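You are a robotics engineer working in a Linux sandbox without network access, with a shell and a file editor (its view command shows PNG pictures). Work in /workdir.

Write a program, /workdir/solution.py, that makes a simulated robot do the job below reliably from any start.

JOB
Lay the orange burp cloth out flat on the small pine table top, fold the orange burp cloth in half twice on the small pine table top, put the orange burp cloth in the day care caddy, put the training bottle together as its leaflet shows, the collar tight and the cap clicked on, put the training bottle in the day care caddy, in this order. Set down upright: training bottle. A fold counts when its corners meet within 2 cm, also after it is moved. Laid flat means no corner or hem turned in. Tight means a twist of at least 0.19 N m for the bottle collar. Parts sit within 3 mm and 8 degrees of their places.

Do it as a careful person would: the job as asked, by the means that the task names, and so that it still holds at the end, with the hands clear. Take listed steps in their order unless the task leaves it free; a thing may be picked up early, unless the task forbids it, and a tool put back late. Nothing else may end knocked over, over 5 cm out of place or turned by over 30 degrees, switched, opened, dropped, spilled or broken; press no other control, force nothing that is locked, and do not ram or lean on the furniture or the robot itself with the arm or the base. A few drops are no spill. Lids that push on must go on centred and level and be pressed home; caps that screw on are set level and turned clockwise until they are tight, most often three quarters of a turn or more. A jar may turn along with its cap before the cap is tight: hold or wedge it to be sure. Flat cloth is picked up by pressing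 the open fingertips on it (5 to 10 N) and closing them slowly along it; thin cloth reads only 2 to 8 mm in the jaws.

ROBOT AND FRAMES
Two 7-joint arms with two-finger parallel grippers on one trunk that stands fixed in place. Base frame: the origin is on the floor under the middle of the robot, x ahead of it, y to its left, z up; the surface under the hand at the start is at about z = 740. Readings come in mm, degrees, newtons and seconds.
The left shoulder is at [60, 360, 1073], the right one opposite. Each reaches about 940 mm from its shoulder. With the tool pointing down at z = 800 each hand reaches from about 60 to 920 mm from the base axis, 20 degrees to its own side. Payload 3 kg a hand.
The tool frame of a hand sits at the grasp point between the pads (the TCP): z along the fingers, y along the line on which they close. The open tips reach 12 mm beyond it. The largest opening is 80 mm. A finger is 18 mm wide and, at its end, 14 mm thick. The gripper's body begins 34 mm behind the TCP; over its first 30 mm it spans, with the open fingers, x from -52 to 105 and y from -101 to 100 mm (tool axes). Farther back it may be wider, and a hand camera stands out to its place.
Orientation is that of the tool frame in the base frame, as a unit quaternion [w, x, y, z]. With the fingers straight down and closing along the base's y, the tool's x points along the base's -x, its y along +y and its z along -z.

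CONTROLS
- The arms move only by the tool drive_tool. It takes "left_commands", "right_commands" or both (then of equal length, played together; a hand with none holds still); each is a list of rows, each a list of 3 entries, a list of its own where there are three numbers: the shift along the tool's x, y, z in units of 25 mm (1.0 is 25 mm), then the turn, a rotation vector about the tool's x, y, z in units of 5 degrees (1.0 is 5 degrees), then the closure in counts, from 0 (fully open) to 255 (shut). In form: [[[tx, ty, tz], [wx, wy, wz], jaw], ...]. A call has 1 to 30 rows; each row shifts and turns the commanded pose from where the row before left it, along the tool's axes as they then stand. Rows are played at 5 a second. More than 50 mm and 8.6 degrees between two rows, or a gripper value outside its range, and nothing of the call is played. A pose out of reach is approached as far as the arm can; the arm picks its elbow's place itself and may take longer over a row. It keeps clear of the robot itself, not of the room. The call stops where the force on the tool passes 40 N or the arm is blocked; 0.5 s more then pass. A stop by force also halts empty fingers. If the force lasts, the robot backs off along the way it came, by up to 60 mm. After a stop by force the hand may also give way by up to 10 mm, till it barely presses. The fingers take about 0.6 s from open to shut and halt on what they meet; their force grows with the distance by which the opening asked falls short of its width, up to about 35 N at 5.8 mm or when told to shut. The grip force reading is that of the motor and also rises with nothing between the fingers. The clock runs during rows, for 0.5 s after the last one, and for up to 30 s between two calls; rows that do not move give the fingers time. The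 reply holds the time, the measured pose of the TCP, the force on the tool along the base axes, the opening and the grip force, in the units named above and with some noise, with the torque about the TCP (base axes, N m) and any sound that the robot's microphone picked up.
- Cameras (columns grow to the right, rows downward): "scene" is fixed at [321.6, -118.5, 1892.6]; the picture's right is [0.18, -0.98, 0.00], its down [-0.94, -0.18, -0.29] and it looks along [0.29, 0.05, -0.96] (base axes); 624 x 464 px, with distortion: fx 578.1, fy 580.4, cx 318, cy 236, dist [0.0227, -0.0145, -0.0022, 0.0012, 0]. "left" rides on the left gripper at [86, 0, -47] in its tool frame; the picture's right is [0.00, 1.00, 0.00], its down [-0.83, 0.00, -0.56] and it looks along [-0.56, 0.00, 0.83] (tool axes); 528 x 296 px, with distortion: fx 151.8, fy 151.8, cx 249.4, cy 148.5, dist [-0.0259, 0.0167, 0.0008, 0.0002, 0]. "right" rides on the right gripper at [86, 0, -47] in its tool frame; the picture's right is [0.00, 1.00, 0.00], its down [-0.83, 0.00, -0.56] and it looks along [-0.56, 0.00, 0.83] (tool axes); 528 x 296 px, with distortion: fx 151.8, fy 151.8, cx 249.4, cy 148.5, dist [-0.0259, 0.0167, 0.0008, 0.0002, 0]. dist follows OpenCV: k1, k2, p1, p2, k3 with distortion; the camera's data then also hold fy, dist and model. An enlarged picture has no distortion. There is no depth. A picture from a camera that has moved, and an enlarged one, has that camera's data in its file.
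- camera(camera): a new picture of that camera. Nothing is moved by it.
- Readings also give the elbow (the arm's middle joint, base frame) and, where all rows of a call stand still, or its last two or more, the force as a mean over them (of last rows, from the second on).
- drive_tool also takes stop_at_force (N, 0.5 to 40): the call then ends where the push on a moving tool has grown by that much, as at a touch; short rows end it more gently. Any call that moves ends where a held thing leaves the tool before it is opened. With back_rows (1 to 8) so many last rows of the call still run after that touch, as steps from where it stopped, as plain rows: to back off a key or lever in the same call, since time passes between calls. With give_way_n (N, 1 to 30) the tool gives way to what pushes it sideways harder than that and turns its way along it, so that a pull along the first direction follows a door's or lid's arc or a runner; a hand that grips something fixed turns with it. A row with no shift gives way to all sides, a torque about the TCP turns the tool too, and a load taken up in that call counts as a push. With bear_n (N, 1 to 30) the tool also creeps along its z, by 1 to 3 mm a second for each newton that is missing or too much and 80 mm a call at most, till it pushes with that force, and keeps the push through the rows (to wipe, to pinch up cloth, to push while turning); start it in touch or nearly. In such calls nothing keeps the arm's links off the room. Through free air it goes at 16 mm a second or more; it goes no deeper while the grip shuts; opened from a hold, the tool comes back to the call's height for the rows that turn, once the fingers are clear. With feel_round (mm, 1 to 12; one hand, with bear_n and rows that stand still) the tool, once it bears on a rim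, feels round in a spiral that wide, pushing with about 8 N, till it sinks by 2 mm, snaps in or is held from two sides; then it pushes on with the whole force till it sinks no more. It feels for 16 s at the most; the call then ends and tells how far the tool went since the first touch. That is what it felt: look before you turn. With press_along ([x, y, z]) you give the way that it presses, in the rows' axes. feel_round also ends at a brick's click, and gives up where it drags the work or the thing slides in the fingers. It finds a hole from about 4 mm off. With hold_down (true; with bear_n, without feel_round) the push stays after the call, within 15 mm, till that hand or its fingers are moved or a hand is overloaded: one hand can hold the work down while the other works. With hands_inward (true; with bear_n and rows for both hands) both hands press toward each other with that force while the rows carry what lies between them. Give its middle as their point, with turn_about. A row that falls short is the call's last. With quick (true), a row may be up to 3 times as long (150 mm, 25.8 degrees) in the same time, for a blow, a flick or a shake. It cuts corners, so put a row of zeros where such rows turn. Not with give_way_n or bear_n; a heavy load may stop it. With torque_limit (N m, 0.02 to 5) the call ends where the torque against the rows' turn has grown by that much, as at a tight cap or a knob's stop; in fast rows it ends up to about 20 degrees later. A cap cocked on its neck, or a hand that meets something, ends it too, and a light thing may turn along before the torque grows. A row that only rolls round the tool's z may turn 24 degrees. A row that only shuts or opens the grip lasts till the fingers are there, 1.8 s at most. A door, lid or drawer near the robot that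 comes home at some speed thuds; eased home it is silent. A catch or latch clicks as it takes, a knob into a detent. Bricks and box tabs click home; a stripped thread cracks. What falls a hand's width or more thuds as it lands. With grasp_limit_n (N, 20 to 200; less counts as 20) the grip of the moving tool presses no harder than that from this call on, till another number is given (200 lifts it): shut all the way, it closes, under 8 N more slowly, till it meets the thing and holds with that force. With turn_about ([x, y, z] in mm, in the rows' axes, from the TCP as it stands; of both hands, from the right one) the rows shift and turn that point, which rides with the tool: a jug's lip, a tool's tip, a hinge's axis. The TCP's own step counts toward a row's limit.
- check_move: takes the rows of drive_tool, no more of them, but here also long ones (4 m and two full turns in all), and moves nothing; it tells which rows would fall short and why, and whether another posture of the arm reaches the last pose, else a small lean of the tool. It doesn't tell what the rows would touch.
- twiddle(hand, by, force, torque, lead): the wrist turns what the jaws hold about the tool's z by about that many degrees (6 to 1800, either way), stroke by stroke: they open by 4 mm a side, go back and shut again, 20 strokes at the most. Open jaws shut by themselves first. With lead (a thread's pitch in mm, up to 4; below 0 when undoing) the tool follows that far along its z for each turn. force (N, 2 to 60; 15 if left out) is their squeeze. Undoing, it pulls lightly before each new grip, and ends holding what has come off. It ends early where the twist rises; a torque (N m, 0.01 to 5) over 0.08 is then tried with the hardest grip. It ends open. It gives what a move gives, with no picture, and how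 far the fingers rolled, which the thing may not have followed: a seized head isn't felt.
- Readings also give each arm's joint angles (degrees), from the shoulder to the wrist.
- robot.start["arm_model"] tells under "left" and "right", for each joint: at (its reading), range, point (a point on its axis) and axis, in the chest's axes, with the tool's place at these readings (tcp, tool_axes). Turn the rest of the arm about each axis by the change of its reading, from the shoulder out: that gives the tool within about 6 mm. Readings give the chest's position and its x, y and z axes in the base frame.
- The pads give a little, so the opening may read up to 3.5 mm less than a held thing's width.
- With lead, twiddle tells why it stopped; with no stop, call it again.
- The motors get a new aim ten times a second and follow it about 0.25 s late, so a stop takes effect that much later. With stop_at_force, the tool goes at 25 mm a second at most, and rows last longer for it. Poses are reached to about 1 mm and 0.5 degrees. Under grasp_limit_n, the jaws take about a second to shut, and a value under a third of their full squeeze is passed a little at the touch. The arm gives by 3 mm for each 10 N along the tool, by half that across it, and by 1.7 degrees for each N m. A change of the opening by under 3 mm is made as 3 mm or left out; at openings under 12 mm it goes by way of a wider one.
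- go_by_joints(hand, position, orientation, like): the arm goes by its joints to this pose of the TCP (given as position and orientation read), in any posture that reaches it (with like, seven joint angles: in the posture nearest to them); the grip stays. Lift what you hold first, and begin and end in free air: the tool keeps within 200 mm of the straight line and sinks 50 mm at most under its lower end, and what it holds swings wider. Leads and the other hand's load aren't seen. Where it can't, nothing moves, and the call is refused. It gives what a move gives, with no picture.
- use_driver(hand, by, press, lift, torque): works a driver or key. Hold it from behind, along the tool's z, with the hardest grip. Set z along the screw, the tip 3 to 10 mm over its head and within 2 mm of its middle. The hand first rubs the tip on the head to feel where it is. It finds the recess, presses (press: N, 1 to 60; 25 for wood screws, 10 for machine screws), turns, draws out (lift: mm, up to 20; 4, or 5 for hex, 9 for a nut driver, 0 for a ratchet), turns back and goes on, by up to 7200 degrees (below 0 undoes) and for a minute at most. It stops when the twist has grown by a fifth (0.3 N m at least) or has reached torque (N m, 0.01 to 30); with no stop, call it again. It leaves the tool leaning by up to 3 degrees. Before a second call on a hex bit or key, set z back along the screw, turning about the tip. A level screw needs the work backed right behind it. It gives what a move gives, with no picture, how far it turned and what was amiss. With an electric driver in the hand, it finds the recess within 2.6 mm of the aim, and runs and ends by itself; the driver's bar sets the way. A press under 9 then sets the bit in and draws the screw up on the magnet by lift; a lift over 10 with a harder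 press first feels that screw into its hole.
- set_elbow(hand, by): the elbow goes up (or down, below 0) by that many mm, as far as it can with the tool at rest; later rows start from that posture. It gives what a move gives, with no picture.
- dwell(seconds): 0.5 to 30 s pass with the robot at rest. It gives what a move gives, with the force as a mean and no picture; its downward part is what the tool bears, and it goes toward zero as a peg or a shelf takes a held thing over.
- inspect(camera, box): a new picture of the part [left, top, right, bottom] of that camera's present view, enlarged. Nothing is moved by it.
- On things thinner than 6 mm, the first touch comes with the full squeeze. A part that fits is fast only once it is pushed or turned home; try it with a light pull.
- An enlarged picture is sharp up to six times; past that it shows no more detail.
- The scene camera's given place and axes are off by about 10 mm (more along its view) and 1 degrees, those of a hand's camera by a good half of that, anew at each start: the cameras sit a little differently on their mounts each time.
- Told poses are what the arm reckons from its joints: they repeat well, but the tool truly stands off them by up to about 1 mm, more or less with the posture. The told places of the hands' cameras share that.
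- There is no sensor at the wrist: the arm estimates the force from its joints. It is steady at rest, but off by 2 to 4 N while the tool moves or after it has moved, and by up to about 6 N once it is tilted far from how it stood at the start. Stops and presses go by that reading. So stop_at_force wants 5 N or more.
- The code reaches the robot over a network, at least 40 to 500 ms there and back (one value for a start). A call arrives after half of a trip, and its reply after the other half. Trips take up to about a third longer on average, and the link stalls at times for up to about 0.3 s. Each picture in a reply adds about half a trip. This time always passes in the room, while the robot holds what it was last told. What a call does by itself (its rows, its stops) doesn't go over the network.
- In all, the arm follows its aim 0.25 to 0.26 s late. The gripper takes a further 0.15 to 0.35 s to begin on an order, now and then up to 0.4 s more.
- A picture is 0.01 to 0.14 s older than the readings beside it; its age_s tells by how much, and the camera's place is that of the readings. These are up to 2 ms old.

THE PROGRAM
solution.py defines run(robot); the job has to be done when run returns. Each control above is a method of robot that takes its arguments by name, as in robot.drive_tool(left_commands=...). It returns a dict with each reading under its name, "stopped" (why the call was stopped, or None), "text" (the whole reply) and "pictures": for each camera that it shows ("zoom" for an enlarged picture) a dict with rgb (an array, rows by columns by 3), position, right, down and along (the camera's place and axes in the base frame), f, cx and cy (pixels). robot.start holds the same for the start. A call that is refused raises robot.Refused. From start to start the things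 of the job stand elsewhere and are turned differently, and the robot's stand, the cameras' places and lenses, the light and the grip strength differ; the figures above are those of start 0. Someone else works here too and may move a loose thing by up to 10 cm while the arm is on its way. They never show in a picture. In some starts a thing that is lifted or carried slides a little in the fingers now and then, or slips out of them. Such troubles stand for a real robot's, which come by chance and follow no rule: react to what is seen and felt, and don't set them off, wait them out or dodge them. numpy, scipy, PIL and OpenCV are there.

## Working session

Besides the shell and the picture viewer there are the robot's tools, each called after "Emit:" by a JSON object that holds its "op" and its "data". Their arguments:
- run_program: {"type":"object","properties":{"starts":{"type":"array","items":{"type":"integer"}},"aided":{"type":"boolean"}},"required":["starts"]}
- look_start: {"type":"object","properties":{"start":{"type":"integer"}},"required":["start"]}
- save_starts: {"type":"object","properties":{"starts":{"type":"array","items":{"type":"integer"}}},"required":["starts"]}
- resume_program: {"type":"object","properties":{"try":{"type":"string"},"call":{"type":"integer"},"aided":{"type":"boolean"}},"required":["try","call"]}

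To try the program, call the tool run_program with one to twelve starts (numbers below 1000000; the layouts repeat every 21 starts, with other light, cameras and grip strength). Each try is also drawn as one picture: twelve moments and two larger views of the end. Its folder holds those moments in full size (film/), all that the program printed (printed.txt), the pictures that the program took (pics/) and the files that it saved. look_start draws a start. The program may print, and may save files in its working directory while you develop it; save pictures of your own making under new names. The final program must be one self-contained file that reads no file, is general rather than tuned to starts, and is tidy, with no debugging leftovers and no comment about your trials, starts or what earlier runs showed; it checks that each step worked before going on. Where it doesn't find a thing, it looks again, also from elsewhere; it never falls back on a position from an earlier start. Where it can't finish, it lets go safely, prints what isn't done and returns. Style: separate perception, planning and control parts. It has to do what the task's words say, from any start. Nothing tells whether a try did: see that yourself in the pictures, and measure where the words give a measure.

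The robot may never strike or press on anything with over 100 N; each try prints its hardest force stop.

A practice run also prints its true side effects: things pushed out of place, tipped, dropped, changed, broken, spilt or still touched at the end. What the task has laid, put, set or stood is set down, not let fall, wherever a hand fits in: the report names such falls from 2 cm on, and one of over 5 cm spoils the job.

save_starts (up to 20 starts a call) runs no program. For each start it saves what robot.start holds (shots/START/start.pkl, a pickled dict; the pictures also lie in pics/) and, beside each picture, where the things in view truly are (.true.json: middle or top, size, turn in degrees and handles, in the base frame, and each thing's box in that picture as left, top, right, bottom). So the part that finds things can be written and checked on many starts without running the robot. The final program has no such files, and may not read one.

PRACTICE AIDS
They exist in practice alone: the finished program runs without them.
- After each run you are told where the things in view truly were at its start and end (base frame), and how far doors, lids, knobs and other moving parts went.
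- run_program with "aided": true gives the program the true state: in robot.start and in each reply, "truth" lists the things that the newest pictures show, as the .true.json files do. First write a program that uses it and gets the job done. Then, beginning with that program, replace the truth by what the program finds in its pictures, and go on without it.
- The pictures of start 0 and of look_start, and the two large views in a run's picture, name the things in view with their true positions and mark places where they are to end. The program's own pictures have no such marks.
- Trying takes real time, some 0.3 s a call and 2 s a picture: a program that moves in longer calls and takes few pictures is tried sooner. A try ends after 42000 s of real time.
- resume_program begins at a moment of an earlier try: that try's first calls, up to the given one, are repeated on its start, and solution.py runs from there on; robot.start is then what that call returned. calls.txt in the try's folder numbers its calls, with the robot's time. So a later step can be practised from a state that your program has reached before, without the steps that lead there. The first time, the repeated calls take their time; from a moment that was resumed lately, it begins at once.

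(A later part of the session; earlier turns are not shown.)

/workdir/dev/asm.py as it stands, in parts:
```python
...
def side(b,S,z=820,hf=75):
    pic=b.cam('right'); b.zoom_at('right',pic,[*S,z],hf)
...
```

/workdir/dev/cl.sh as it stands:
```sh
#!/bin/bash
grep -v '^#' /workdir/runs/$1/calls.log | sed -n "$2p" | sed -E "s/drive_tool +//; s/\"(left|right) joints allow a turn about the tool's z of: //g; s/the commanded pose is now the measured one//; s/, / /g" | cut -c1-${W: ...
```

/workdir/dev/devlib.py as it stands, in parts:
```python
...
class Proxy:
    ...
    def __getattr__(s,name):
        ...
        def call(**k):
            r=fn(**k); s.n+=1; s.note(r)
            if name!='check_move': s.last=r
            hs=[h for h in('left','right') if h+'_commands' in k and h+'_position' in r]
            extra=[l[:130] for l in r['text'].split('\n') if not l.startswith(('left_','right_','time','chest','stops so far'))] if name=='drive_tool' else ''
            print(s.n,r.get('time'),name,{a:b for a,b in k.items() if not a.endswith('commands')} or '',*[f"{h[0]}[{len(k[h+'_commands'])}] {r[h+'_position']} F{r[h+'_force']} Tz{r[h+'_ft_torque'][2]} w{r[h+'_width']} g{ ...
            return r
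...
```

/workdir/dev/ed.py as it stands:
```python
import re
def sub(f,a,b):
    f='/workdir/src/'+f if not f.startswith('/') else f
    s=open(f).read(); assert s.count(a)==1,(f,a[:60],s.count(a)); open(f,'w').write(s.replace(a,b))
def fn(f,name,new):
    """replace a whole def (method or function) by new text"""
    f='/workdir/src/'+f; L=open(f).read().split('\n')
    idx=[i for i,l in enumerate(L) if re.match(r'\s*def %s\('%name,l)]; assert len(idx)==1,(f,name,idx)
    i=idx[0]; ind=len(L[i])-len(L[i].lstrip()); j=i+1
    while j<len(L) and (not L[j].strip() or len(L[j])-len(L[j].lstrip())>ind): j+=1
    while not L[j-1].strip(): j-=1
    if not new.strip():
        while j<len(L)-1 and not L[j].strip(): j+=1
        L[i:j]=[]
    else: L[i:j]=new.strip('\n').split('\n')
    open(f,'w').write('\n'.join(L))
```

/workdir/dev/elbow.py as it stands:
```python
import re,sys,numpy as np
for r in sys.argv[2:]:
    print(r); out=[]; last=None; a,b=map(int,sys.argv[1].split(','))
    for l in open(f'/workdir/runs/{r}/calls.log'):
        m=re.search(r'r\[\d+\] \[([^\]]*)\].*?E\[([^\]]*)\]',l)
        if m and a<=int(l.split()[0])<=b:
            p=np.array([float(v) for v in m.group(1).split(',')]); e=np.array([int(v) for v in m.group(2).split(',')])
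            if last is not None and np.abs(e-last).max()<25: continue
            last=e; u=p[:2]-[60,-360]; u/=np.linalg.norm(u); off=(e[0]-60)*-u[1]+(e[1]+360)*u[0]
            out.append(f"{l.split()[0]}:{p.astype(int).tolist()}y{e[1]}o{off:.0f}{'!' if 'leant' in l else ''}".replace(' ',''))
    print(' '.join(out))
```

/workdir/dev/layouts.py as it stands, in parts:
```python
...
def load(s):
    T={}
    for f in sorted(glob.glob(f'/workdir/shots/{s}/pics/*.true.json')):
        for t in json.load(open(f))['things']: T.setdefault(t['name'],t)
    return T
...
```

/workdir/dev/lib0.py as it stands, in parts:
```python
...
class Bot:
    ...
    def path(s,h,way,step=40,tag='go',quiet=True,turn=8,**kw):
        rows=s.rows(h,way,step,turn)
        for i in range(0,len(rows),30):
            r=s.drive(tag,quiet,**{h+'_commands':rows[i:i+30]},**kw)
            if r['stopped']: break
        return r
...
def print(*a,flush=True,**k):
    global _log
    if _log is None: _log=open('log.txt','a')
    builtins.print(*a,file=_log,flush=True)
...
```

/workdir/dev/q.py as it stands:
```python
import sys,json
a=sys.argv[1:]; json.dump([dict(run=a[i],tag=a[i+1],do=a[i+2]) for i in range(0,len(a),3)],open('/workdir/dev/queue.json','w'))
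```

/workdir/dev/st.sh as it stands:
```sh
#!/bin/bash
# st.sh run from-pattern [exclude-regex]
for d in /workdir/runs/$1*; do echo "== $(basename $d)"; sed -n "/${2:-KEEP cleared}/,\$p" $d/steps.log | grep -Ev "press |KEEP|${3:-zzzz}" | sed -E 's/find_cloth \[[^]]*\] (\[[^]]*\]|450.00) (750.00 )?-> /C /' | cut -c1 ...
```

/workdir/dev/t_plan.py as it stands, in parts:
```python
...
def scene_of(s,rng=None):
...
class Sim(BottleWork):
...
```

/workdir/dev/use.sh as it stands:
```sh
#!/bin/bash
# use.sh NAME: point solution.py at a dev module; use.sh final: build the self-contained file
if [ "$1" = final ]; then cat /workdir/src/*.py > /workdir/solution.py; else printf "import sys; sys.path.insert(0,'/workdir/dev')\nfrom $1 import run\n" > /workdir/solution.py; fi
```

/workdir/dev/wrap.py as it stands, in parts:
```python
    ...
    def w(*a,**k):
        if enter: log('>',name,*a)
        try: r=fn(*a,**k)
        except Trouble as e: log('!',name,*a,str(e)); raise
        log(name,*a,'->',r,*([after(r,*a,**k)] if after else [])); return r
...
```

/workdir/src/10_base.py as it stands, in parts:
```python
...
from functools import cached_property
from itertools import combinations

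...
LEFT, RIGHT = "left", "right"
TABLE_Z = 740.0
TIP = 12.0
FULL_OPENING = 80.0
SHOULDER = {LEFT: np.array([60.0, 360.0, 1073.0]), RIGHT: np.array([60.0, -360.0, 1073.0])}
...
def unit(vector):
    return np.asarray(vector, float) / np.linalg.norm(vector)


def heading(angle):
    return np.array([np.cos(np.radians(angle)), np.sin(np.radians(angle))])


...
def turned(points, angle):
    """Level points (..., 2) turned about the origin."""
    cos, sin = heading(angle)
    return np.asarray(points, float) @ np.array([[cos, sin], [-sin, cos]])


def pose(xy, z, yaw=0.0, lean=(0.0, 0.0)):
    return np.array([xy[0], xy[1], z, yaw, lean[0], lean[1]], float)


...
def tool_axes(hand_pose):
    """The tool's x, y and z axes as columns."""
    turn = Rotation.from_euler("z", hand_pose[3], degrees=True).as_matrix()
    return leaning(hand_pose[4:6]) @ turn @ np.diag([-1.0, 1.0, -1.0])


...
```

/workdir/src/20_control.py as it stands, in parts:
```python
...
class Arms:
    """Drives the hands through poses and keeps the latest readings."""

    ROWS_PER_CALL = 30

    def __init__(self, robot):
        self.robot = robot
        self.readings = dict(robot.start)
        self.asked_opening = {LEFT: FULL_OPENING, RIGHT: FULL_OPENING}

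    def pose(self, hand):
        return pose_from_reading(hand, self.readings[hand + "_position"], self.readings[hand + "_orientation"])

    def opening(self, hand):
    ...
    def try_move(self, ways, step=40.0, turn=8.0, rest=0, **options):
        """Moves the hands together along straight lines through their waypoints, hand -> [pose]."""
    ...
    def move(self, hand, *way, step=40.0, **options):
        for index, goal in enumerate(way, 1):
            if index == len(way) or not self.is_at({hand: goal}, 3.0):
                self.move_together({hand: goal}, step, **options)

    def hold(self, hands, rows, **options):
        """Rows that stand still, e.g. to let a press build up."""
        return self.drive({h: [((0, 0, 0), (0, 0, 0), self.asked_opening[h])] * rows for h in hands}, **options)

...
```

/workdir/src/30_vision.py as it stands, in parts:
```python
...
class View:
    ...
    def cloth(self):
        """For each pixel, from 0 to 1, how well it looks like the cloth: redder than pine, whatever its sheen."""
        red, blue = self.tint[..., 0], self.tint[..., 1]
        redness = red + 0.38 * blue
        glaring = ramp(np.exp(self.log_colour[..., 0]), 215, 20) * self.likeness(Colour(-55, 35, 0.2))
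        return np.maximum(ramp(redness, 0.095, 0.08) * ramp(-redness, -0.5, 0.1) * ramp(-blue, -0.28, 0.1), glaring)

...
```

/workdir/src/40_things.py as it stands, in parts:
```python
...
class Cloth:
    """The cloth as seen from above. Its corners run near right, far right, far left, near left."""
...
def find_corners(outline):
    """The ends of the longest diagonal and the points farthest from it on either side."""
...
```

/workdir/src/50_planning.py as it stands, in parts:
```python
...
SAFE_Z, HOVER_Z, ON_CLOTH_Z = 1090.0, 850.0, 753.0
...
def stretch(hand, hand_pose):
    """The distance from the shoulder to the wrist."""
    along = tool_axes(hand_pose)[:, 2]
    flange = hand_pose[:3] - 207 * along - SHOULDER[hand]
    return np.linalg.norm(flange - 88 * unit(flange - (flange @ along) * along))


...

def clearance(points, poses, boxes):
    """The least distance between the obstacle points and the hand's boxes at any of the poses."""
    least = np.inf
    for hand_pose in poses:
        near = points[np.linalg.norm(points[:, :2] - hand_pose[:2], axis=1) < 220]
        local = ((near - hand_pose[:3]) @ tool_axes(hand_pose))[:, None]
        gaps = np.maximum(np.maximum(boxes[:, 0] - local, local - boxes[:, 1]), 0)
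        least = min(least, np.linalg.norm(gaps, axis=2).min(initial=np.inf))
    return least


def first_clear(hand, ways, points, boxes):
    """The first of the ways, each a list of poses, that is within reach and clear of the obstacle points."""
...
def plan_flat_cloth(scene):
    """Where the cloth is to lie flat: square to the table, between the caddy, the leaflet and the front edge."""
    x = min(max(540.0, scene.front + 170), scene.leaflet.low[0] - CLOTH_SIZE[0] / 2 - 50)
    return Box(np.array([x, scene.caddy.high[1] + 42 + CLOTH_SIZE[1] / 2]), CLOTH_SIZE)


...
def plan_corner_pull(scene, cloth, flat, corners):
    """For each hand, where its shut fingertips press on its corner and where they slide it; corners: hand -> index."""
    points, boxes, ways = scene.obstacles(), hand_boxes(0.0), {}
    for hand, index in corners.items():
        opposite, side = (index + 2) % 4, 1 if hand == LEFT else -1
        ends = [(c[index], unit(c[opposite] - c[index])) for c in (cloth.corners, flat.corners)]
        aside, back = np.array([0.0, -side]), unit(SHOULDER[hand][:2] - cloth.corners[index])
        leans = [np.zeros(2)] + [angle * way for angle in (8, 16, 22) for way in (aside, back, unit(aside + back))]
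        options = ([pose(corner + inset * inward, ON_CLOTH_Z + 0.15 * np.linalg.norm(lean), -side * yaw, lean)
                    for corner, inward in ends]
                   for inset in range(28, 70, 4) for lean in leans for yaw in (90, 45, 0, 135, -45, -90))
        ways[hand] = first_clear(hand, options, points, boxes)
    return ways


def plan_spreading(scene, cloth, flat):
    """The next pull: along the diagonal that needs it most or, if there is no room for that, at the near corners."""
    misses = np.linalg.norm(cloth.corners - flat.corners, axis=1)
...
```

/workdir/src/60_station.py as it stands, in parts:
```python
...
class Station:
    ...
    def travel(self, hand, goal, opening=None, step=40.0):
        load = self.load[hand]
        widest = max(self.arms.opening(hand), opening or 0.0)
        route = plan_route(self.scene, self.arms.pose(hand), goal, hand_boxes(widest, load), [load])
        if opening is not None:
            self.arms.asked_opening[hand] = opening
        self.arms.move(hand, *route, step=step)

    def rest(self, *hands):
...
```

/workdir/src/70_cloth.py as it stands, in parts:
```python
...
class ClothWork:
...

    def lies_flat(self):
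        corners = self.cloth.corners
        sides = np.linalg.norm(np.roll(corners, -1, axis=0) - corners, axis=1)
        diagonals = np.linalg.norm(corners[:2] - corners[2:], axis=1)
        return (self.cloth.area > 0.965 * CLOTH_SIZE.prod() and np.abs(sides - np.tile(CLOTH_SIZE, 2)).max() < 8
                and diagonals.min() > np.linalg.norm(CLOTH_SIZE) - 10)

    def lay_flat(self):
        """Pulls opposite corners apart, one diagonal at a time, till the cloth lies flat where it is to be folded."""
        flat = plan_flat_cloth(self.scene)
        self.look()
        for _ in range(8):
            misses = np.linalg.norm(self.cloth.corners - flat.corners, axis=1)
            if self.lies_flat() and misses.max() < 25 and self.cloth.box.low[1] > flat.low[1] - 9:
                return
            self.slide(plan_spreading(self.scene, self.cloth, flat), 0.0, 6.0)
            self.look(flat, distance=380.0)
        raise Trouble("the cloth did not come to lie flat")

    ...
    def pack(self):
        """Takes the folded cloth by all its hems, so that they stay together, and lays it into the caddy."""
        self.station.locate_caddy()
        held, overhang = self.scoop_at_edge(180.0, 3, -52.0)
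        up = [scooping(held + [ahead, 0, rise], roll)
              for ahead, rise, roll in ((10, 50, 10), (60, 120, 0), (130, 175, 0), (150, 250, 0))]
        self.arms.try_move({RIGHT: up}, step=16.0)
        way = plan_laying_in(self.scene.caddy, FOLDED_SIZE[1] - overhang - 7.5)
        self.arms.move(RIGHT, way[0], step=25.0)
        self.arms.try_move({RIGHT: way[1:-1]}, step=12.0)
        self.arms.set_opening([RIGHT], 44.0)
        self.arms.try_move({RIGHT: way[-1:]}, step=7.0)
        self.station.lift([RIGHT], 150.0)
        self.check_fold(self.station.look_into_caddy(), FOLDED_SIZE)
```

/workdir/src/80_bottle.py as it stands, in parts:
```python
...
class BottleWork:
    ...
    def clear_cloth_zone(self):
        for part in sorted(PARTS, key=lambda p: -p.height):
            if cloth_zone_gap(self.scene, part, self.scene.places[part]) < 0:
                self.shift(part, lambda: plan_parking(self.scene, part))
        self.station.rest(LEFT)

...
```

```bash
cd /workdir; python - <<'E'
import sys; sys.path.insert(0,'/workdir/dev')
from ed import *
sub('20_control.py','''    def hold(self, hands, rows''','''    def raise_elbow(self, hand):
        """Brings an elbow that has drifted sideways back to the top, away from the wall and from the other arm."""
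        here = self.pose(hand)
        outward = turned(unit((here[:3] - FLANGE * tool_axes(here)[:, 2] - SHOULDER[hand])[:2]), 90 if hand == LEFT else -90)
        swing = (np.array(self.readings[hand + "_elbow"]) - SHOULDER[hand])[:2] @ outward
        if not -130 < swing < (30 if hand == RIGHT else 130):
            self.readings.update(self.robot.set_elbow(hand=hand, by=300))

    def hold(self, hands, rows''')
sub('10_base.py',"TIP = 12.0\n","TIP, FLANGE = 12.0, 207.0\n")
sub('50_planning.py',"hand_pose[:3] - 207 * along","hand_pose[:3] - FLANGE * along")
sub('60_station.py','''        self.arms.move(hand, *route, step=step)
''','''        self.arms.raise_elbow(hand)
        self.arms.move(hand, *route, step=step)
''')
sub('70_cloth.py','''        self.arms.move(RIGHT, way[0], step=25.0)
        self.arms.try_move({RIGHT: way[1:-1]}''','''        self.arms.raise_elbow(RIGHT)
        self.arms.move(RIGHT, way[0], step=25.0)
        self.arms.try_move({RIGHT: way[1:-1]}''')
sub('50_planning.py','''        ways[hand] = first_clear(hand, options, points, boxes)
    return ways


def plan_spreading''','''        ways[hand] = first_clear(hand, options, points, boxes)
        points = np.concatenate([points, shadow_of_hand(ways[hand][0])])
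    return ways


def plan_spreading''')
sub('50_planning.py','''def clearance(''','''def shadow_of_hand(hand_pose):
    """Points round a hand, with a margin, and under it: the other hand comes down from above to its side."""
    circle = heading(np.arange(0.0, 360.0, 20.0)).T
    outlines = [(circle * [48, 115], -70), (circle * [55, 55] + [70, 0], -70), (circle * 80, -150), (circle * 90, -300)]
    body = np.concatenate([np.c_[xy, np.full(len(xy), z)] for xy, z in outlines]) @ tool_axes(hand_pose).T
    return np.concatenate([body + hand_pose[:3] - [0, 0, drop] for drop in range(0, 250, 50)])


def clearance(''')
sub('70_cloth.py','''    def lies_flat(self):''','''    def lies_flat(self, least_area):''')
sub('70_cloth.py',"self.cloth.area > 0.965 * CLOTH_SIZE.prod()","self.cloth.area > least_area * CLOTH_SIZE.prod()")
sub('70_cloth.py','''        for _ in range(8):
            misses = np.linalg.norm(self.cloth.corners - flat.corners, axis=1)
            if self.lies_flat() and''','''        for pulls in range(9):
            misses = np.linalg.norm(self.cloth.corners - flat.corners, axis=1)
            if self.lies_flat(0.96 if pulls < 3 else 0.94) and''')
sub('/workdir/dev/devlib.py',"hs=[h for h in('left','right') if h+'_commands' in k and h+'_position' in r]","hs=[h for h in('left','right') if (h+'_commands' in k or k.get('hand')==h) and h+'_position' in r]")
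sub('/workdir/dev/devlib.py',"[{len(k[h+'_commands'])}]","[{len(k.get(h+'_commands',[]))}]")
sub('/workdir/dev/devlib.py',"if name=='drive_tool' else ''","if name in('drive_tool','set_elbow') else ''")
E
cd dev; python t_plan.py | cut -d' ' -f1,2,3,4- | grep -oE "^[0-9]+ |first.*lean|!!!.*|bad.*" | paste -s -d' ' | fold -w 200; python - <<'E'
from t_plan import *
for s in range(21):
    sc,C=scene_of(s); Sim(sc,[]).clear_cloth_zone(); flat=plan_flat_cloth(sc); cl=Cloth(C,0,flat,find_corners(C)); w=plan_spreading(sc,cl,flat)
    print(s,w[RIGHT][0],w[LEFT][0],int(np.linalg.norm(w[RIGHT][0][:2]-w[LEFT][0][:2])))
E
cat e4.py q.py
```

```text
0  first [0, 2] in28,90,16/28,-90,0 in28,-90,0/28,-90,0 lean 1  first [0, 2] in28,-90,0/28,-90,0 in28,-90,8/28,-90,0 lean 2  first [0, 2] in28,-45,8/28,-90,0 in28,-90,0/28,-90,0 lean 3  first [0, 2] i
n28,-90,0/28,-90,0 in28,-90,0/28,-90,0 lean 4  first [0, 2] in28,90,16/28,-90,0 in28,-90,0/28,-90,0 lean 5  first [1, 3] in28,90,16/28,45,0 in28,-90,8/28,-90,0 lean 6  first [0, 2] in28,-90,0/28,0,0 i
n28,90,16/28,-90,0 lean 7  first [0, 2] in28,-90,0/28,-90,0 in28,-90,0/28,-90,0 lean 8  first [1, 3] in28,-90,0/28,-90,8 in28,-90,0/28,-90,0 lean 9  first [0, 2] in28,90,16/28,-90,0 in28,-90,0/28,-90,
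0 lean 10  first [1, 3] in28,90,16/28,0,0 in28,0,16/28,-90,0 lean 11  first [0, 2] in28,90,16/28,-45,0 in28,-90,8/28,-90,0 lean 12  first [0, 2] in28,-90,0/28,-90,0 in28,-90,0/28,-90,0 lean 13  first 
[0, 2] in28,90,16/28,-90,0 in28,-90,8/28,-90,0 lean 14  first [0, 2] in28,90,16/28,-90,0 in28,-90,0/28,-90,0 lean 15  first [0, 2] in28,-90,0/28,-90,0 in28,-90,8/28,-90,0 lean 16  first [0, 2] in28,-9
0,0/28,-90,0 in28,90,16/28,-90,0 lean 17  first [0, 2] in28,90,16/28,-90,0 in28,-90,0/28,-90,0 lean 18  first [0, 2] in28,90,16/28,-90,0 in28,-90,8/28,-90,0 lean 19  first [0, 2] in28,90,16/28,-90,0 i
n28,-90,0/28,-90,0 lean 20  first [0, 2] in28,-90,0/28,-90,0 in28,-90,8/28,-90,0 lean bad 0
0 [ 459.  -152.6  755.4   90.     0.    16. ] [ 602.    17.6  753.  -135.     0.     0. ] 222
1 [ 580.5 -157.   753.   -90.     0.     0. ] [750.5 -15.  754.2 -90.   -7.2   3.6] 221
2 [627.7 -90.8 754.2 -45.    0.    8. ] [752.3  93.8 753.  -90.    0.    0. ] 222
3 [ 543.9 -236.   753.   -90.     0.     0. ] [670.1 -54.  753.  -90.    0.    0. ] 221
4 [ 568.9 -135.7  755.4   90.     0.    16. ] [ 679.1   57.7  753.  -135.     0.     0. ] 222
5 [ 606.  -243.5  755.4  -90.     0.    16. ] [363.   47.5 753.  -90.    0.    0. ] 379
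6 [ 472.3 -189.8  755.4   90.     0.    16. ] [ 625.7  -29.2  754.2 -135.    -6.8    4.3] 221
7 [ 478.5 -184.4  755.4   90.     0.    16. ] [ 604.7  -12.   753.  -135.     0.     0. ] 213
8 [ 841.1 -271.4  756.3  -90.   -22.    -1.4] [581.4 -28.1 753.  -90.    0.    0. ] 355
9 [ 591.6 -143.2  755.4   90.     0.    16. ] [ 731.4   29.2  753.  -135.     0.     0. ] 221
10 [ 546.1 -199.4  755.4    0.     0.    16. ] [289.9  79.4 753.  -90.    0.    0. ] 378
11 [ 395.1 -188.8  755.4   90.     0.    16. ] [ 530.9  -13.2  754.2 -135.    -6.5    4.7] 222
12 [ 511.7 -202.2  753.   -90.     0.     0. ] [660.3 -36.8 753.  -90.    0.    0. ] 222
13 [ 473.  -115.4  755.4   90.     0.    16. ] [ 640.    32.4  753.  -135.     0.     0. ] 223
14 [ 554.9 -137.4  755.4   90.     0.    16. ] [ 705.1   26.4  753.  -135.     0.     0. ] 222
15 [ 525.5 -176.9  753.   -90.     0.     0. ] [688.5 -25.1 753.  -90.    0.    0. ] 222
16 [ 487.3 -191.7  753.   -90.     0.     0. ] [640.7 -30.3 753.  -90.    0.    0. ] 222
17 [ 533.7 -146.5  755.4   90.     0.    16. ] [ 666.3   32.5  753.  -135.     0.     0. ] 222
18 [ 337.2 -150.7  755.4   90.     0.    16. ] [ 489.8   10.7  753.  -135.     0.     0. ] 222
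19 [ 513.9 -126.4  755.4   90.     0.    16. ] [ 664.1   37.4  753.  -135.     0.     0. ] 222
20 [ 414.4 -222.9  753.   -90.     0.     0. ] [576.6 -71.1 753.  -90.    0.    0. ] 222
from wrap import *
import wrap,whole
def run(robot):
    q=pop(); st=resume(robot,q['run'],q['tag']); whole.hooks(); b=BottleWork(st); c=ClothWork(st)
    try: exec(q['do'],dict(globals(),st=st,b=b,c=c,a=st.arms,R=wrap.R))
    except Trouble as e: log('TROUBLE',str(e)); print('TROUBLE',e); traceback.print_exc(file=open('trouble.txt','w'))
import sys,json
a=sys.argv[1:]; json.dump([dict(run=a[i],tag=a[i+1],do=a[i+2]) for i in range(0,len(a),3)],open('/workdir/dev/queue.json','w'))
```

```bash
cd /workdir; python - <<'E'
import sys; sys.path.insert(0,'/workdir/dev')
from ed import *
sub('50_planning.py','''        options = ([pose(corner + inset * inward, ON_CLOTH_Z + 0.15 * np.linalg.norm(lean), -side * yaw, lean)
                    for corner, inward in ends]
                   for inset in range(28, 70, 4) for lean in leans for yaw in (90, 45, 0, 135, -45, -90))
''','''        choices = sorted(product(range(28, 70, 4), leans, (90, 45, 135, 0, -45)),
                         key=lambda choice: 2 * choice[0] + np.linalg.norm(choice[1]) + 20 * (choice[2] < 0))
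        options = ([pose(corner + inset * inward, ON_CLOTH_Z + 0.15 * np.linalg.norm(lean), -side * yaw, lean)
                    for corner, inward in ends] for inset, lean, yaw in choices)
''')
sub('10_base.py',"import combinations","import combinations, product")
E
cd dev; python t_plan.py | tail -1; python - <<'E'
from t_plan import *
for s in range(21):
    sc,C=scene_of(s); Sim(sc,[]).clear_cloth_zone(); flat=plan_flat_cloth(sc); cl=Cloth(C,0,flat,find_corners(C)); t=time.time(); w=plan_spreading(sc,cl,flat)
    print(s,w[RIGHT][0][3:],w[LEFT][0][3:],int(np.linalg.norm(w[RIGHT][0][:2]-w[LEFT][0][:2])),'%.1fs'%(time.time()-t),end='; ')
E
cd ..; grep KEEP runs/100_start212/steps.log; python dev/q.py 100_start212 fold2 "c.look(None); c.pack()"; dev/use.sh e4
```

```text
bad 0
0 [90.  0. 16.] [-135.    0.    0.] 222 0.0s; 1 [45.  0. 22.] [-90.   0.   0.] 378 0.5s; 2 [90.  0. 16.] [-135.    0.    0.] 222 0.0s; 3 [90.  0. 16.] [-135.    0.    0.] 221 0.0s; 4 [90.  0. 16.] [-135.    0.    0.] 222 0.0s; 5 [90.  0. 22.] [-90.   0.   0.] 379 0.7s; 6 [90.  0. 16.] [-135.    -6.8    4.3] 221 0.0s; 7 [90.  0. 16.] [-135.    0.    0.] 213 0.1s; 8 [90.  0. 16.] [-45.   -7.1  -3.6] 228 0.4s; 9 [90.  0. 16.] [-135.    0.    0.] 221 0.0s; 10 [ 0.  0. 16.] [-90.   0.   0.] 378 0.7s; 11 [90.  0. 16.] [-135.    -6.5    4.7] 222 0.0s; 12 [90.  0. 16.] [-90.   0.   0.] 379 0.5s; 13 [90.  0. 16.] [-135.    0.    0.] 223 0.0s; 14 [90.  0. 16.] [-135.    0.    0.] 222 0.0s; 15 [90.  0. 16.] [-135.    0.    0.] 222 0.0s; 16 [90.  0. 16.] [-135.    0.    0.] 214 0.1s; 17 [90.  0. 16.] [-135.    0.    0.] 222 0.0s; 18 [90.  0. 16.] [-135.    0.    0.] 222 0.0s; 19 [90.  0. 16.] [-135.    0.    0.] 222 0.0s; 20 [90.  0. 16.] [-135.    0.    0.] 222 0.0s; 73 KEEP cleared 73
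120 KEEP flat 120
152 KEEP fold1 152
237 KEEP fold2 237
```

Emit:
{"op": "resume_program", "data": {"try": "100_start212", "call": 237, "aided": true}}

```text
start 212: the program ran to its end; ended at 467 s after 65 calls; force stops 0; side effects: none; picture: runs/101_start212/film.png
truly, at the start (base frame, mm): orange burp cloth middle [690.0, 0.0, 751.0], its own corners [[612.0, -114.0, 741.0], [857.0, -139.0, 746.0], [768.0, 117.0, 741.0], [522.0, 138.0, 742.0]], 60% lying open; small pine table top top [810.0, -33.0, 740.0], turned 90.0 degrees; day caddy top [670.0, -345.0, 744.0], turned -90.0 degrees; training bottle middle [731.0, 284.0, 789.0], turned -76.0 degrees; name band middle [779.0, 173.0, 749.0], turned -108.0 degrees; handle ring middle [498.0, 272.0, 757.0], turned -50.0 degrees; air vent middle [686.0, 386.0, 751.0], turned -135.0 degrees; bottle nipple middle [822.0, 291.0, 758.0], turned -51.0 degrees; bottle collar middle [635.0, 175.0, 752.0], turned 114.0 degrees; travel cap middle [545.0, 410.0, 761.0], turned -78.0 degrees; day care caddy middle [670.0, -345.0, 770.0], turned -90.0 degrees; lemon bar middle [600.0, 532.0, 754.0], turned -89.0 degrees
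truly, at the end (base frame, mm): orange burp cloth middle [749.0, -339.0, 754.0], its own corners [[736.0, -258.0, 756.0], [667.0, -275.0, 745.0], [746.0, -268.0, 753.0], [740.0, -266.0, 756.0]], 19% lying open; small pine table top top [810.0, -33.0, 740.0], turned 90.0 degrees; day caddy top [670.0, -345.0, 744.0], turned -90.0 degrees; training bottle middle [783.0, 381.0, 789.0], turned -78.0 degrees; name band middle [742.0, 240.0, 749.0], turned -23.0 degrees; handle ring middle [498.0, 272.0, 757.0], turned -50.0 degrees; air vent middle [686.0, 386.0, 751.0], turned -135.0 degrees; bottle nipple middle [822.0, 291.0, 758.0], turned -51.0 degrees; bottle collar middle [634.0, 231.0, 752.0], turned 90.0 degrees; travel cap middle [545.0, 410.0, 761.0], turned -78.0 degrees; day care caddy middle [670.0, -345.0, 770.0], turned -90.0 degrees; bottle leaflet middle [992.0, -47.0, 873.0], turned -82.0 degrees; lemon bar middle [600.0, 532.0, 754.0], turned -89.0 degrees
truly, parts that move: brown pizza box inner wall turns from 90 (shut) to 0 (open) degrees: -0 at the start, -0 to -0 on the way, -0 at the end
TROUBLE the corners of the fold do not meet
```

```bash
cd /workdir; dev/st.sh 101 . ; grep -E "set_elbow" runs/101*/calls.log | cut -c1-250;  W=200 dev/cl.sh 101_start212 48,65; ls runs/101*/pics
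```

```text
== 101_start212
5 C 0.251 Box[ 719.1 -108.2][188. 144.]0.0 [[631,-178],[811,-173],[806,-41],[628,-42]] TRUE [[816,-179,742],[816,-179,741],[807,-164,743],[806,-175,743]] top 759 0.28 gaps [1, 11, 18]
6 C 0.259 Box[ 720.3 -106.9][190.4 145.4]0.4 [[630,-179],[814,-176],[808,-36],[627,-39]] TRUE [[816,-179,742],[816,-179,741],[807,-164,743],[806,-175,743]] top 759 0.28 gaps [1, 11, 18]
9 find_caddy Box[809.1 -33.7][720. 935.]0.0 -> Box[ 665.9 -346.1][340. 210.]-0.4
27 C 0.264 Box[ 527.4 -105. ][191.7 146.4]-3.0 [[435,-172],[617,-177],[623,-37],[437,-29]] TRUE [[438,-29,740],[438,-29,739],[447,-45,744],[448,-34,744]] top 759 0.26 gaps [1, 11, 19]
30 find_front_edge Box[809.1 -33.7][720. 935.]0.0 -104.99 -> 449.08 (true 450.00)
30 find_hem [ 509.1 -105. ] 180.00 100.00 -> 75.48
44 C 0.262 Box[ 527.2 -105.8][190.8 145.9]-2.0 [[436,-174],[617,-177],[621,-36],[436,-32]] TRUE [[436,-32,738],[436,-31,737],[446,-47,744],[446,-36,744]] top 759 0.26 gaps [1, 11, 20]
47 find_front_edge Box[809.1 -33.7][720. 935.]0.0 -105.83 -> 449.20 (true 450.00)
47 find_hem [ 509.2 -105.8] 180.00 100.00 -> 76.28
47 turn_to_edge 180.00 -> 16.28
50 can_follow right ([437.4 -84.1 847.8  90.  -25.    0. ] [437.4 -84.1 767.8  90.  -25.    0. ] [441.4 -84.1 751.9  90.  -25.    0. ] [453.4 -84.1 743.9  90.  -25.    0. ] [471.9 -84.1 739.   90.  -2
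53 scoop -84.12 -> [456.7 -84.1 745. ]
65 C 0.185 Box[ 740.9 -336. ][140.8 164.7]3.7 [[715,-409],[814,-408],[806,-271],[667,-275]] TRUE [[736,-258,756],[667,-275,745],[746,-268,753],[740,-266,756]] top 795 0.19 gaps [72, 7, 80]
65 ! pack the corners of the fold do not meet
65 TROUBLE the corners of the fold do not meet
23 402.5 set_elbow {'hand': 'right', 'by': 300} r[0] [531.1, -103.8, 853.3] F[-1.3, 0.2, 1.7] Tz-0.04 w76.9 g0.0 E[235, -307, 1344] ['right hand out of reach, approached as far as the arm can: row 1']
55 449.3 set_elbow {'hand': 'right', 'by': 300} r[0] [606.5, -85.4, 1003.4] F[-0.7, 0.4, -0.5] Tz-0.1 w3.2 g29.9 E[225, -329, 1353] ['right hand out of reach, approached as far as the arm can: row 1']
62 463.3 set_elbow {'hand': 'right', 'by': 300} r[0] [732.5, -326.0, 1019.2] F[-0.8, 0.1, -0.5] Tz0.01 w44.3 g0.1 E[268, -383, 1323] ['right hand out of reach, approached as far as the arm can: row 1']
48 434.1 r[5] [441.3 -84.8 894.1] F[-0.8 1.0 1.7] Tz-0.05 w79.7 g0.0 E[144 -309 1384] [[110.0 -210.0]"]
49 435.1 r[2] [442.1 -83.9 848.4] F[-1.4 0.6 0.7] Tz-0.15 w79.7 g0.1 E[185 -290 1366] [[100.0 -230.0]"]
50 None check_move  
51 436.8 r[5] [441.4 -83.8 767.4] F[0.3 1.1 3.2] Tz0.14 w79.7 g0.1 E[246 -257 1321] [[80.0 -330.0]"]
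52 440.6 r[16] [487.8 -84.4 772.0] F[-1.5 0.4 0.2] Tz0.13 w79.7 g0.1 E[258 -256 1311] [[80.0 -320.0]"]
53 443.6 {'grasp_limit_n': 200} r[10] [453.6 -83.3 760.1] F[3.0 1.3 10.7] Tz-0.08 w3.2 g30.1 E[254 -251 1313] [[80.0 -330.0]"]
54 448.4 r[21] [606.6 -85.5 1003.8] F[-0.8 -0.2 -0.9] Tz-0.12 w3.2 g30.3 E[225 -329 1353] [[180.0 -180.0]"]
55 449.3 set_elbow {'hand': 'right' 'by': 300} r[0] [606.5 -85.4 1003.4] F[-0.7 0.4 -0.5] Tz-0.1 w3.2 g29.9 E[225 -329 1353] ['right hand out of reach approached as far as the arm can: row 1']
56 452.5 r[13] [802.0 -331.3 1008.8] F[-0.7 -0.4 -1.1] Tz0.14 w3.2 g29.9 E[326 -391 1259] [[210.0 -140.0]"]
57 456.1 r[28] [743.4 -330.9 876.7] F[1.1 0.1 0.8] Tz0.06 w3.2 g29.7 E[316 -405 1270] [[230.0 -150.0]" 'the right forearm leant on something up to 13 N' 'stopped in row 15 (right hand): the arm was bl
58 457.5 r[1] [743.4 -331.0 876.5] F[1.0 0.2 1.1] Tz0.06 w44.3 g0.0 E[316 -405 1270] [[230.0 -150.0]"]
59 459.6 r[28] [733.1 -325.7 868.9] F[0.2 -0.8 -0.5] Tz0.15 w44.3 g0.0 E[313 -391 1277] [[230.0 -150.0]" 'the right forearm leant on something up to 32 N' 'stopped in row 4 (right hand): the arm was b
60 460.6 r[2] [733.3 -325.7 878.7] F[0.1 0.0 0.9] Tz-0.08 w44.3 g0.1 E[310 -389 1281] [[230.0 -150.0]"]
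61 462.4 r[5] [732.5 -326.2 1019.5] F[-0.8 0.3 0.1] Tz0.06 w44.3 g0.1 E[268 -383 1323] [[210.0 -150.0]"]
62 463.3 set_elbow {'hand': 'right' 'by': 300} r[0] [732.5 -326.0 1019.2] F[-0.8 0.1 -0.5] Tz0.01 w44.3 g0.1 E[268 -383 1323] ['right hand out of reach approached as far as the arm can: row 1']
63 465.3 r[3] [717.4 -284.2 1019.4] F[0.6 0.0 2.3] Tz0.0 w79.9 g0.1 E[270 -341 1322] [[190.0 -150.0]"]
64 466.4 r[2] [716.6 -285.1 964.6] F[0.8 0.2 -1.2] Tz0.08 w79.9 g0.1 E[282 -342 1310] [[190.0 -150.0]"]
65 None inspect {'camera': 'right' 'box': [172 53 389 174]} 
276_zoom.json
276_zoom.png
282_right.json
282_right.png
283_zoom.json
283_zoom.png
286_right.json
286_right.png
289_right.json
289_right.png
306_zoom.json
306_zoom.png
309_zoom.json
309_zoom.png
312_right.json
312_right.png
324_zoom.json
324_zoom.png
327_zoom.json
327_zoom.png
346_zoom.json
346_zoom.png
```

```bash
cd /workdir; python - <<'E'
import pickle
s=pickle.load(open('shots/2/start.pkl','rb'))
print([k for k in s]); 
import pprint; pprint.pprint(s['arm_model']['right'],width=200); print(s['right_joint angles'],s['right_elbow'],s['right_position'],s['chest position'],s['chest axes'])
E
```

```text
['stopped', 'text', 'time', 'left_position', 'left_orientation', 'left_force', 'left_ft_torque', 'left_width', 'left_grasp_force', 'left_joint angles', 'left_elbow', 'right_position', 'right_orientation', 'right_force', 'right_ft_torque', 'right_width', 'right_grasp_force', 'right_joint angles', 'right_elbow', 'chest position', 'chest axes', 'pictures', 'arm_model']
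{'at': [15.28, -3.77, 4.82, 131.2, 0.44, 52.62, 19.84],
 'axis': [[0.0, 0.0, 1.0], [-0.2635, 0.9647, 0.0], [-0.0635, -0.0173, 0.9978], [-0.3435, 0.9391, -0.0055], [0.7468, 0.2695, -0.608], [-0.339, 0.9408, 0.0006], [-0.0013, 0.0002, -1.0]],
 'point': [[60.0, -360.0, 0.0], [60.0, -360.0, 0.0], [39.9, -365.5, 315.3], [117.2, -337.2, 320.7], [451.0, -216.1, 152.8], [451.0, -216.1, 152.8], [533.6, -186.2, 45.7]],
 'range': [[-164.0, 164.0], [-99.0, 99.0], [-164.0, 164.0], [6.0, 174.0], [-164.0, 164.0], [-33.0, 179.0], [-209.0, 119.0]],
 'slides': [False, False, False, False, False, False, False],
 'tcp': [533.5, -186.2, -54.3],
 'tool_axes': [[-1.0, 0.0003, 0.0013], [0.0003, 1.0, 0.0002], [-0.0013, 0.0002, -1.0]]}
[15.3, -3.8, 4.8, 131.2, 0.4, 52.6, 19.8] [117.1, -336.8, 1393.9] [533.7, -186.1, 1018.7] [0.1, 0.0, 1073.0] [[1.0, 0.0004, 0.0], [-0.0004, 1.0, 0.0], [0.0, 0.0, 1.0]]
```

```bash
cd /workdir; python - <<'E'
import sys; sys.path.insert(0,'/workdir/dev')
from ed import *
fn('20_control.py','raise_elbow','''
    def tuck_elbow(self, hand):
        """Swings an elbow that has drifted back between its bounds; the right one has to stay off the wall."""
        here, (least, most) = self.pose(hand), self.ELBOW_INWARD[hand]
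        ahead = unit((here[:3] - FLANGE * tool_axes(here)[:, 2] - SHOULDER[hand])[:2])
        inward = turned(ahead, -90.0 if hand == LEFT else 90.0)
        offset = (np.array(self.readings[hand + "_elbow"]) - SHOULDER[hand])[:2] @ inward
        if here[2] > 930 and not least < offset < most:
            angles = swung_posture(self.robot.start["arm_model"][hand], self.readings[hand + "_joint angles"],
                                   inward, (least + most) / 2 - offset)
            with suppress(self.robot.Refused):
                self.readings.update(self.robot.go_by_joints(
                    hand=hand, position=self.readings[hand + "_position"],
                    orientation=self.readings[hand + "_orientation"], like=angles.tolist()))
''')
sub('20_control.py',"    ROWS_PER_CALL = 30\n","    ROWS_PER_CALL = 30\n    ELBOW_INWARD = {LEFT: (-240.0, 180.0), RIGHT: (10.0, 220.0)}\n")
sub('60_station.py',"raise_elbow","tuck_elbow"); sub('70_cloth.py',"raise_elbow","tuck_elbow")
open('/workdir/src/10_base.py','a').write('''

def arm_points(model, angles):
    """The elbow and four points of the tool, in the chest's frame, at these joint angles."""
    points = np.vstack([model["point"][3], model["tcp"], model["tcp"] + 100 * np.array(model["tool_axes"])])
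    for joint in reversed(range(7)):
        turn = Rotation.from_rotvec(np.multiply(model["axis"][joint], angles[joint] - model["at"][joint]), degrees=True)
        moved = slice(0 if joint < 3 else 1, None)
        points[moved] = turn.apply(points[moved] - model["point"][joint]) + model["point"][joint]
    return points


def swung_posture(model, angles, direction, distance):
    """The joint angles that keep the tool in place and have the elbow that much farther in a level direction."""
    low, high = np.transpose(model["range"])
    start = arm_points(model, angles)

    def misses(trial):
        change = arm_points(model, trial) - start
        return np.r_[change[1:].ravel(), 0.2 * (change[0, :2] @ direction - distance), 0.02 * (trial - angles)]

    return optimize.least_squares(misses, np.clip(angles, low + 3, high - 3), bounds=(low + 2, high - 2)).x
''')
sub('/workdir/dev/devlib.py',"'set_elbow')","'go_by_joints')")
sub('/workdir/dev/devlib.py',"if not a.endswith('commands')}","if not a.endswith(('commands','position','orientation','like'))}")
E
cd dev; python - <<'E'
from t_plan import *
s=pickle.load(open('/workdir/shots/2/start.pkl','rb')); m=s['arm_model']['right']; q=np.array(s['right_joint angles'])
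t=time.time(); r=swung_posture(m,q,np.array([-.34,.94]),110); print(r,time.time()-t,arm_points(m,r)[:2],arm_points(m,q)[:2])
E
cd ..; python dev/q.py 100_start212 fold2 "c.look(None); c.pack()"
```

```text
[-62.  -21.6  78.8 130.1  25.5  57.    1.3] 0.018162012100219727 [[  83.9 -232.5  299.7]
 [ 533.6 -186.2  -54. ]] [[ 117.  -337.3  320.7]
 [ 533.6 -186.2  -54. ]]
```

Emit:
{"op": "resume_program", "data": {"try": "100_start212", "call": 237, "aided": true}}

```text
start 212: the program ran to its end; ended at 452 s after 48 calls; force stops 0; side effects: none; picture: runs/102_start212/film.png
truly, at the start (base frame, mm): orange burp cloth middle [690.0, 0.0, 751.0], its own corners [[612.0, -114.0, 741.0], [857.0, -139.0, 746.0], [768.0, 117.0, 741.0], [522.0, 138.0, 742.0]], 60% lying open; small pine table top top [810.0, -33.0, 740.0], turned 90.0 degrees; day caddy top [670.0, -345.0, 744.0], turned -90.0 degrees; training bottle middle [731.0, 284.0, 789.0], turned -76.0 degrees; name band middle [779.0, 173.0, 749.0], turned -108.0 degrees; handle ring middle [498.0, 272.0, 757.0], turned -50.0 degrees; air vent middle [686.0, 386.0, 751.0], turned -135.0 degrees; bottle nipple middle [822.0, 291.0, 758.0], turned -51.0 degrees; bottle collar middle [635.0, 175.0, 752.0], turned 114.0 degrees; travel cap middle [545.0, 410.0, 761.0], turned -78.0 degrees; day care caddy middle [670.0, -345.0, 770.0], turned -90.0 degrees; lemon bar middle [600.0, 532.0, 754.0], turned -89.0 degrees
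truly, at the end (base frame, mm): orange burp cloth middle [681.0, -343.0, 746.0], its own corners [[584.0, -279.0, 746.0], [584.0, -279.0, 745.0], [592.0, -294.0, 748.0], [591.0, -284.0, 747.0]], 27% lying open; small pine table top top [810.0, -33.0, 740.0], turned 90.0 degrees; day caddy top [670.0, -345.0, 744.0], turned -90.0 degrees; training bottle middle [783.0, 381.0, 789.0], turned -78.0 degrees; name band middle [742.0, 240.0, 749.0], turned -23.0 degrees; handle ring middle [498.0, 272.0, 757.0], turned -50.0 degrees; air vent middle [686.0, 386.0, 751.0], turned -135.0 degrees; bottle nipple middle [822.0, 291.0, 758.0], turned -51.0 degrees; bottle collar middle [634.0, 231.0, 752.0], turned 90.0 degrees; travel cap middle [545.0, 410.0, 761.0], turned -78.0 degrees; day care caddy middle [670.0, -345.0, 770.0], turned -90.0 degrees; bottle leaflet middle [992.0, -47.0, 873.0], turned -82.0 degrees; lemon bar middle [600.0, 532.0, 754.0], turned -89.0 degrees
```

```bash
cd /workdir; grep -B1 -E "go_by" runs/102*/calls.log | cut -c1-200; python dev/elbow.py 0,100 102_start212; grep -c leant runs/102*/calls.log; for r in 215 220 230; do dev/st.sh 100_start$r "KEEP flat" | grep -E "gaps|scoop|turn_to" | sed -E 's/^([0-9]+) C ([0-9.]+) Box(\[[^]]*\])(\[[^]]*\])([-0-9.]+) .*TRUE/\1 \2 \4 \5/' | cut -c1-150; done
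```

```text
1 362.8 dwell {'seconds': 0.5} 
2 365.5 go_by_joints {'hand': 'right'} r[0] [709.9, -48.2, 943.5] F[-0.3, -1.2, 0.1] Tz-0.06 w79.7 g0.0 E[253, -118, 1176] 
--
37 429.1 drive_tool  r[21] [607.5, -84.6, 1002.2] F[-1.3, 1.2, -0.2] Tz-0.01 w3.2 g29.7 E[204, -286, 1355] ["right joints allow a turn about the tool's z of: [190.0, -150.0]"]
38 431.6 go_by_joints {'hand': 'right'} r[0] [607.7, -84.4, 1002.7] F[-1.4, -1.9, 1.0] Tz0.07 w3.2 g30.0 E[160, -186, 1331] 
102_start212
2:[709,-48,943]y-118o135 3:[710,-47,1118]y-179o59 4:[683,-70,1117]y-176o80 8:[711,-331,1117]y-283o65 9:[711,-332,1054]y-250o99 11:[718,-106,1054]y-145o136 12:[719,-107,850]y-115o159 14:[720,-107,788]y-116o154 18:[599,-105,753]y-85o192 19:[599,-104,754]y-142o122 20:[599,-104,754]y-171o87 21:[530,-104,755]y-175o83 23:[530,-103,852]y-213o71 24:[529,-104,943]y-270o35 25:[531,-41,944]y-158o125 28:[448,-43,944]y-204o96 29:[449,-44,893]y-174o117 31:[440,-85,894]y-228o96 32:[440,-86,847]y-192o111 34:[440,-85,767]y-136o129 35:[487,-86,773]y-150o112 37:[607,-84,1002]y-286o1 38:[607,-84,1002]y-186o110 39:[802,-329,1009]y-264o85 40:[622,-328,770]y-196o152 43:[581,-329,779]y-198o150 44:[581,-329,919]y-233o120 46:[717,-283,965]y-165o171
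0
104 0.498 [139.7 389. ] -0.2 [[489,-250,741],[493,-251,741],[494,125,741],[488,125,741]] top 757 0.51 gaps [4, 6, 376]
120 0.497 [385.7 147.7] -6.5 [[619,-183,741],[620,-180,741],[245,-139,741],[245,-146,740]] top 757 0.5 gaps [3, 7, 377]
137 0.499 [386.2 146.6] -4.1 [[612,-184,741],[614,-181,741],[238,-157,740],[238,-165,740]] top 757 0.5 gaps [4, 8, 377]
154 0.500 [387.3 146. ] -2.1 [[610,-180,741],[611,-177,741],[238,-166,740],[239,-173,740]] top 756 0.51 gaps [3, 7, 373]
157 turn_to_edge 90.00 -> 12.81
167 scoop -116.30 -> [ 257.9 -116.3  745. ]
176 0.263 [195.8 146.1] -0.7 [[605,-181,741],[606,-178,741],[608,-170,745],[611,-178,744]] top 756 0.28 gaps [3, 9, 12]
197 0.267 [199.9 145.4] -2.2 [[248,-38,741],[246,-40,741],[245,-48,745],[243,-40,744]] top 756 0.27 gaps [3, 8, 11]
200 turn_to_edge 180.00 -> 14.50
210 scoop -91.07 -> [257.7 -91.1 745. ]
221 0.260 [195. 146.] 0.0 [[400,-328,745],[398,-330,745],[395,-340,749],[392,-332,747]] top 760 0.28 gaps [3, 9, 14]
430 0.260 [195.8 145.1] 0.4 [[400,-328,745],[398,-330,745],[395,-340,749],[392,-332,747]] top 760 0.28 gaps [3, 9, 14]
142 0.497 [140.7 382.6] 0.7 [[487,-253,741],[489,-254,741],[487,123,741],[482,123,741]] top 757 0.5 gaps [2, 5, 377]
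158 0.500 [385.8 144.7] -1.2 [[622,-174,741],[623,-173,741],[245,-166,741],[246,-172,740]] top 756 0.52 gaps [1, 6, 378]
175 0.500 [385.8 145.1] -1.6 [[615,-177,741],[616,-176,741],[241,-167,741],[241,-173,740]] top 756 0.52 gaps [1, 6, 375]
192 0.499 [386.1 142.4] -1.3 [[612,-176,741],[613,-176,741],[238,-169,740],[239,-175,740]] top 756 0.51 gaps [1, 6, 375]
195 turn_to_edge 90.00 -> 13.45
205 scoop -117.56 -> [ 256.7 -117.6  745. ]
214 0.265 [193. 146.] 0.0 [[608,-178,741],[609,-177,741],[610,-166,744],[611,-173,743]] top 756 0.28 gaps [1, 7, 13]
235 0.268 [196.3 146.7] -3.5 [[245,-35,742],[244,-35,741],[243,-46,744],[241,-39,743]] top 755 0.27 gaps [1, 7, 11]
252 0.268 [195.6 145.1] -1.3 [[244,-38,742],[243,-38,740],[242,-49,744],[241,-42,743]] top 755 0.27 gaps [2, 7, 12]
255 turn_to_edge 180.00 -> 15.07
265 scoop -89.35 -> [257.8 -89.3 745. ]
276 0.263 [190.4 146.7] 1.7 [[396,-329,745],[395,-330,745],[395,-342,748],[392,-337,747]] top 758 0.28 gaps [1, 6, 13]
468 0.264 [191.7 146.4] 1.9 [[396,-329,745],[395,-330,745],[395,-342,748],[392,-337,747]] top 758 0.28 gaps [1, 6, 13]
126 0.498 [139.7 388. ] 0.3 [[484,-301,741],[487,-302,741],[490,74,741],[481,72,741]] top 757 0.51 gaps [3, 9, 376]
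142 0.498 [385.4 142.8] -5.9 [[665,-190,741],[667,-188,741],[296,-145,741],[297,-154,741]] top 757 0.51 gaps [3, 9, 373]
159 0.495 [379.9 145.9] -5.0 [[660,-188,741],[661,-186,741],[289,-148,741],[290,-158,741]] top 757 0.51 gaps [2, 10, 374]
176 0.496 [381.5 144.5] -4.2 [[660,-188,741],[661,-186,741],[289,-152,741],[290,-161,741]] top 757 0.51 gaps [2, 9, 374]
193 0.494 [382.8 143.4] -2.9 [[659,-186,741],[661,-184,741],[291,-159,741],[292,-168,741]] top 757 0.5 gaps [3, 9, 371]
210 0.495 [382.3 144.3] -1.6 [[659,-179,741],[660,-178,741],[289,-162,741],[291,-171,741]] top 757 0.51 gaps [1, 9, 371]
213 turn_to_edge 90.00 -> 13.39
219 scoop -115.68 -> [ 308.4 -115.7  745. ]
228 0.260 [193. 145.] 0.0 [[660,-180,741],[661,-179,741],[657,-166,744],[659,-175,744]] top 755 0.27 gaps [1, 9, 15]
249 0.264 [195.1 147. ] -3.3 [[296,-35,741],[295,-36,741],[298,-50,744],[296,-40,744]] top 754 0.27 gaps [1, 10, 15]
266 0.262 [194.4 146. ] -1.0 [[292,-38,741],[290,-39,740],[294,-53,744],[292,-43,743]] top 754 0.26 gaps [2, 10, 15]
269 turn_to_edge 180.00 -> 14.59
275 scoop -91.49 -> [308.3 -91.5 745. ]
287 0.257 [191.2 145.7] 2.4 [[441,-378,745],[440,-379,745],[446,-392,748],[443,-383,747]] top 758 0.27 gaps [1, 10, 15]
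479 0.256 [191.1 145.4] 2.4 [[441,-378,745],[440,-379,745],[446,-392,748],[443,-383,747]] top 758 0.27 gaps [1, 10, 15]
```

```bash
cd /workdir; ls runs/100_start215; head -c 600 runs/100_start215/calls.txt; echo; grep -il "someone\|slid in\|left the tool" runs/*/*.txt runs/*/*.log | head -20; grep -c . dev/results.txt; cat dev/quiet.txt | head
```

```text
calls.log
calls.txt
film
film.png
pics
printed.txt
solution.py
state_assembled.pk
state_band.pk
state_cap.pk
state_cleared.pk
state_collar.pk
state_flat.pk
state_fold1.pk
state_fold2.pk
state_nipple.pk
state_packed.pk
state_ring.pk
state_vent.pk
steps.log
1 1.0 s drive_tool
2 2.4 s drive_tool
3 2.5 s camera
4 2.7 s camera
5 5.6 s drive_tool
6 5.8 s camera
7 5.9 s camera
8 8.8 s drive_tool
9 8.9 s camera
10 9.1 s camera
11 12.0 s drive_tool
12 12.1 s camera
13 12.3 s camera
14 18.2 s drive_tool
15 21.2 s drive_tool
16 21.3 s camera
17 23.7 s drive_tool
18 24.6 s drive_tool
19 24.7 s camera
20 25.6 s drive_tool
21 29.3 s drive_tool
22 30.1 s drive_tool
23 32.7 s drive_tool
24 34.3 s drive_tool
25 34.4 s inspect
26 36.1 s drive_tool
27 37.0 s drive_tool
28 37.1 s inspect
29 40.1 s drive_tool
30 41.9 s drive_tool
31 42.0 s inspect
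32 43.5 s drive_t
runs/005_start19/printed.txt
runs/014_start15/log.txt
runs/021_start15/log.txt
runs/023_start15/log.txt
runs/025_start15/log.txt
runs/038_start15/log.txt
runs/040_start15/log.txt
runs/041_start15/log.txt
runs/047_start15/log.txt
runs/048_start15/log.txt
runs/075_start4/log.txt
runs/083_start0/calls.log
runs/083_start17/calls.log
16
```

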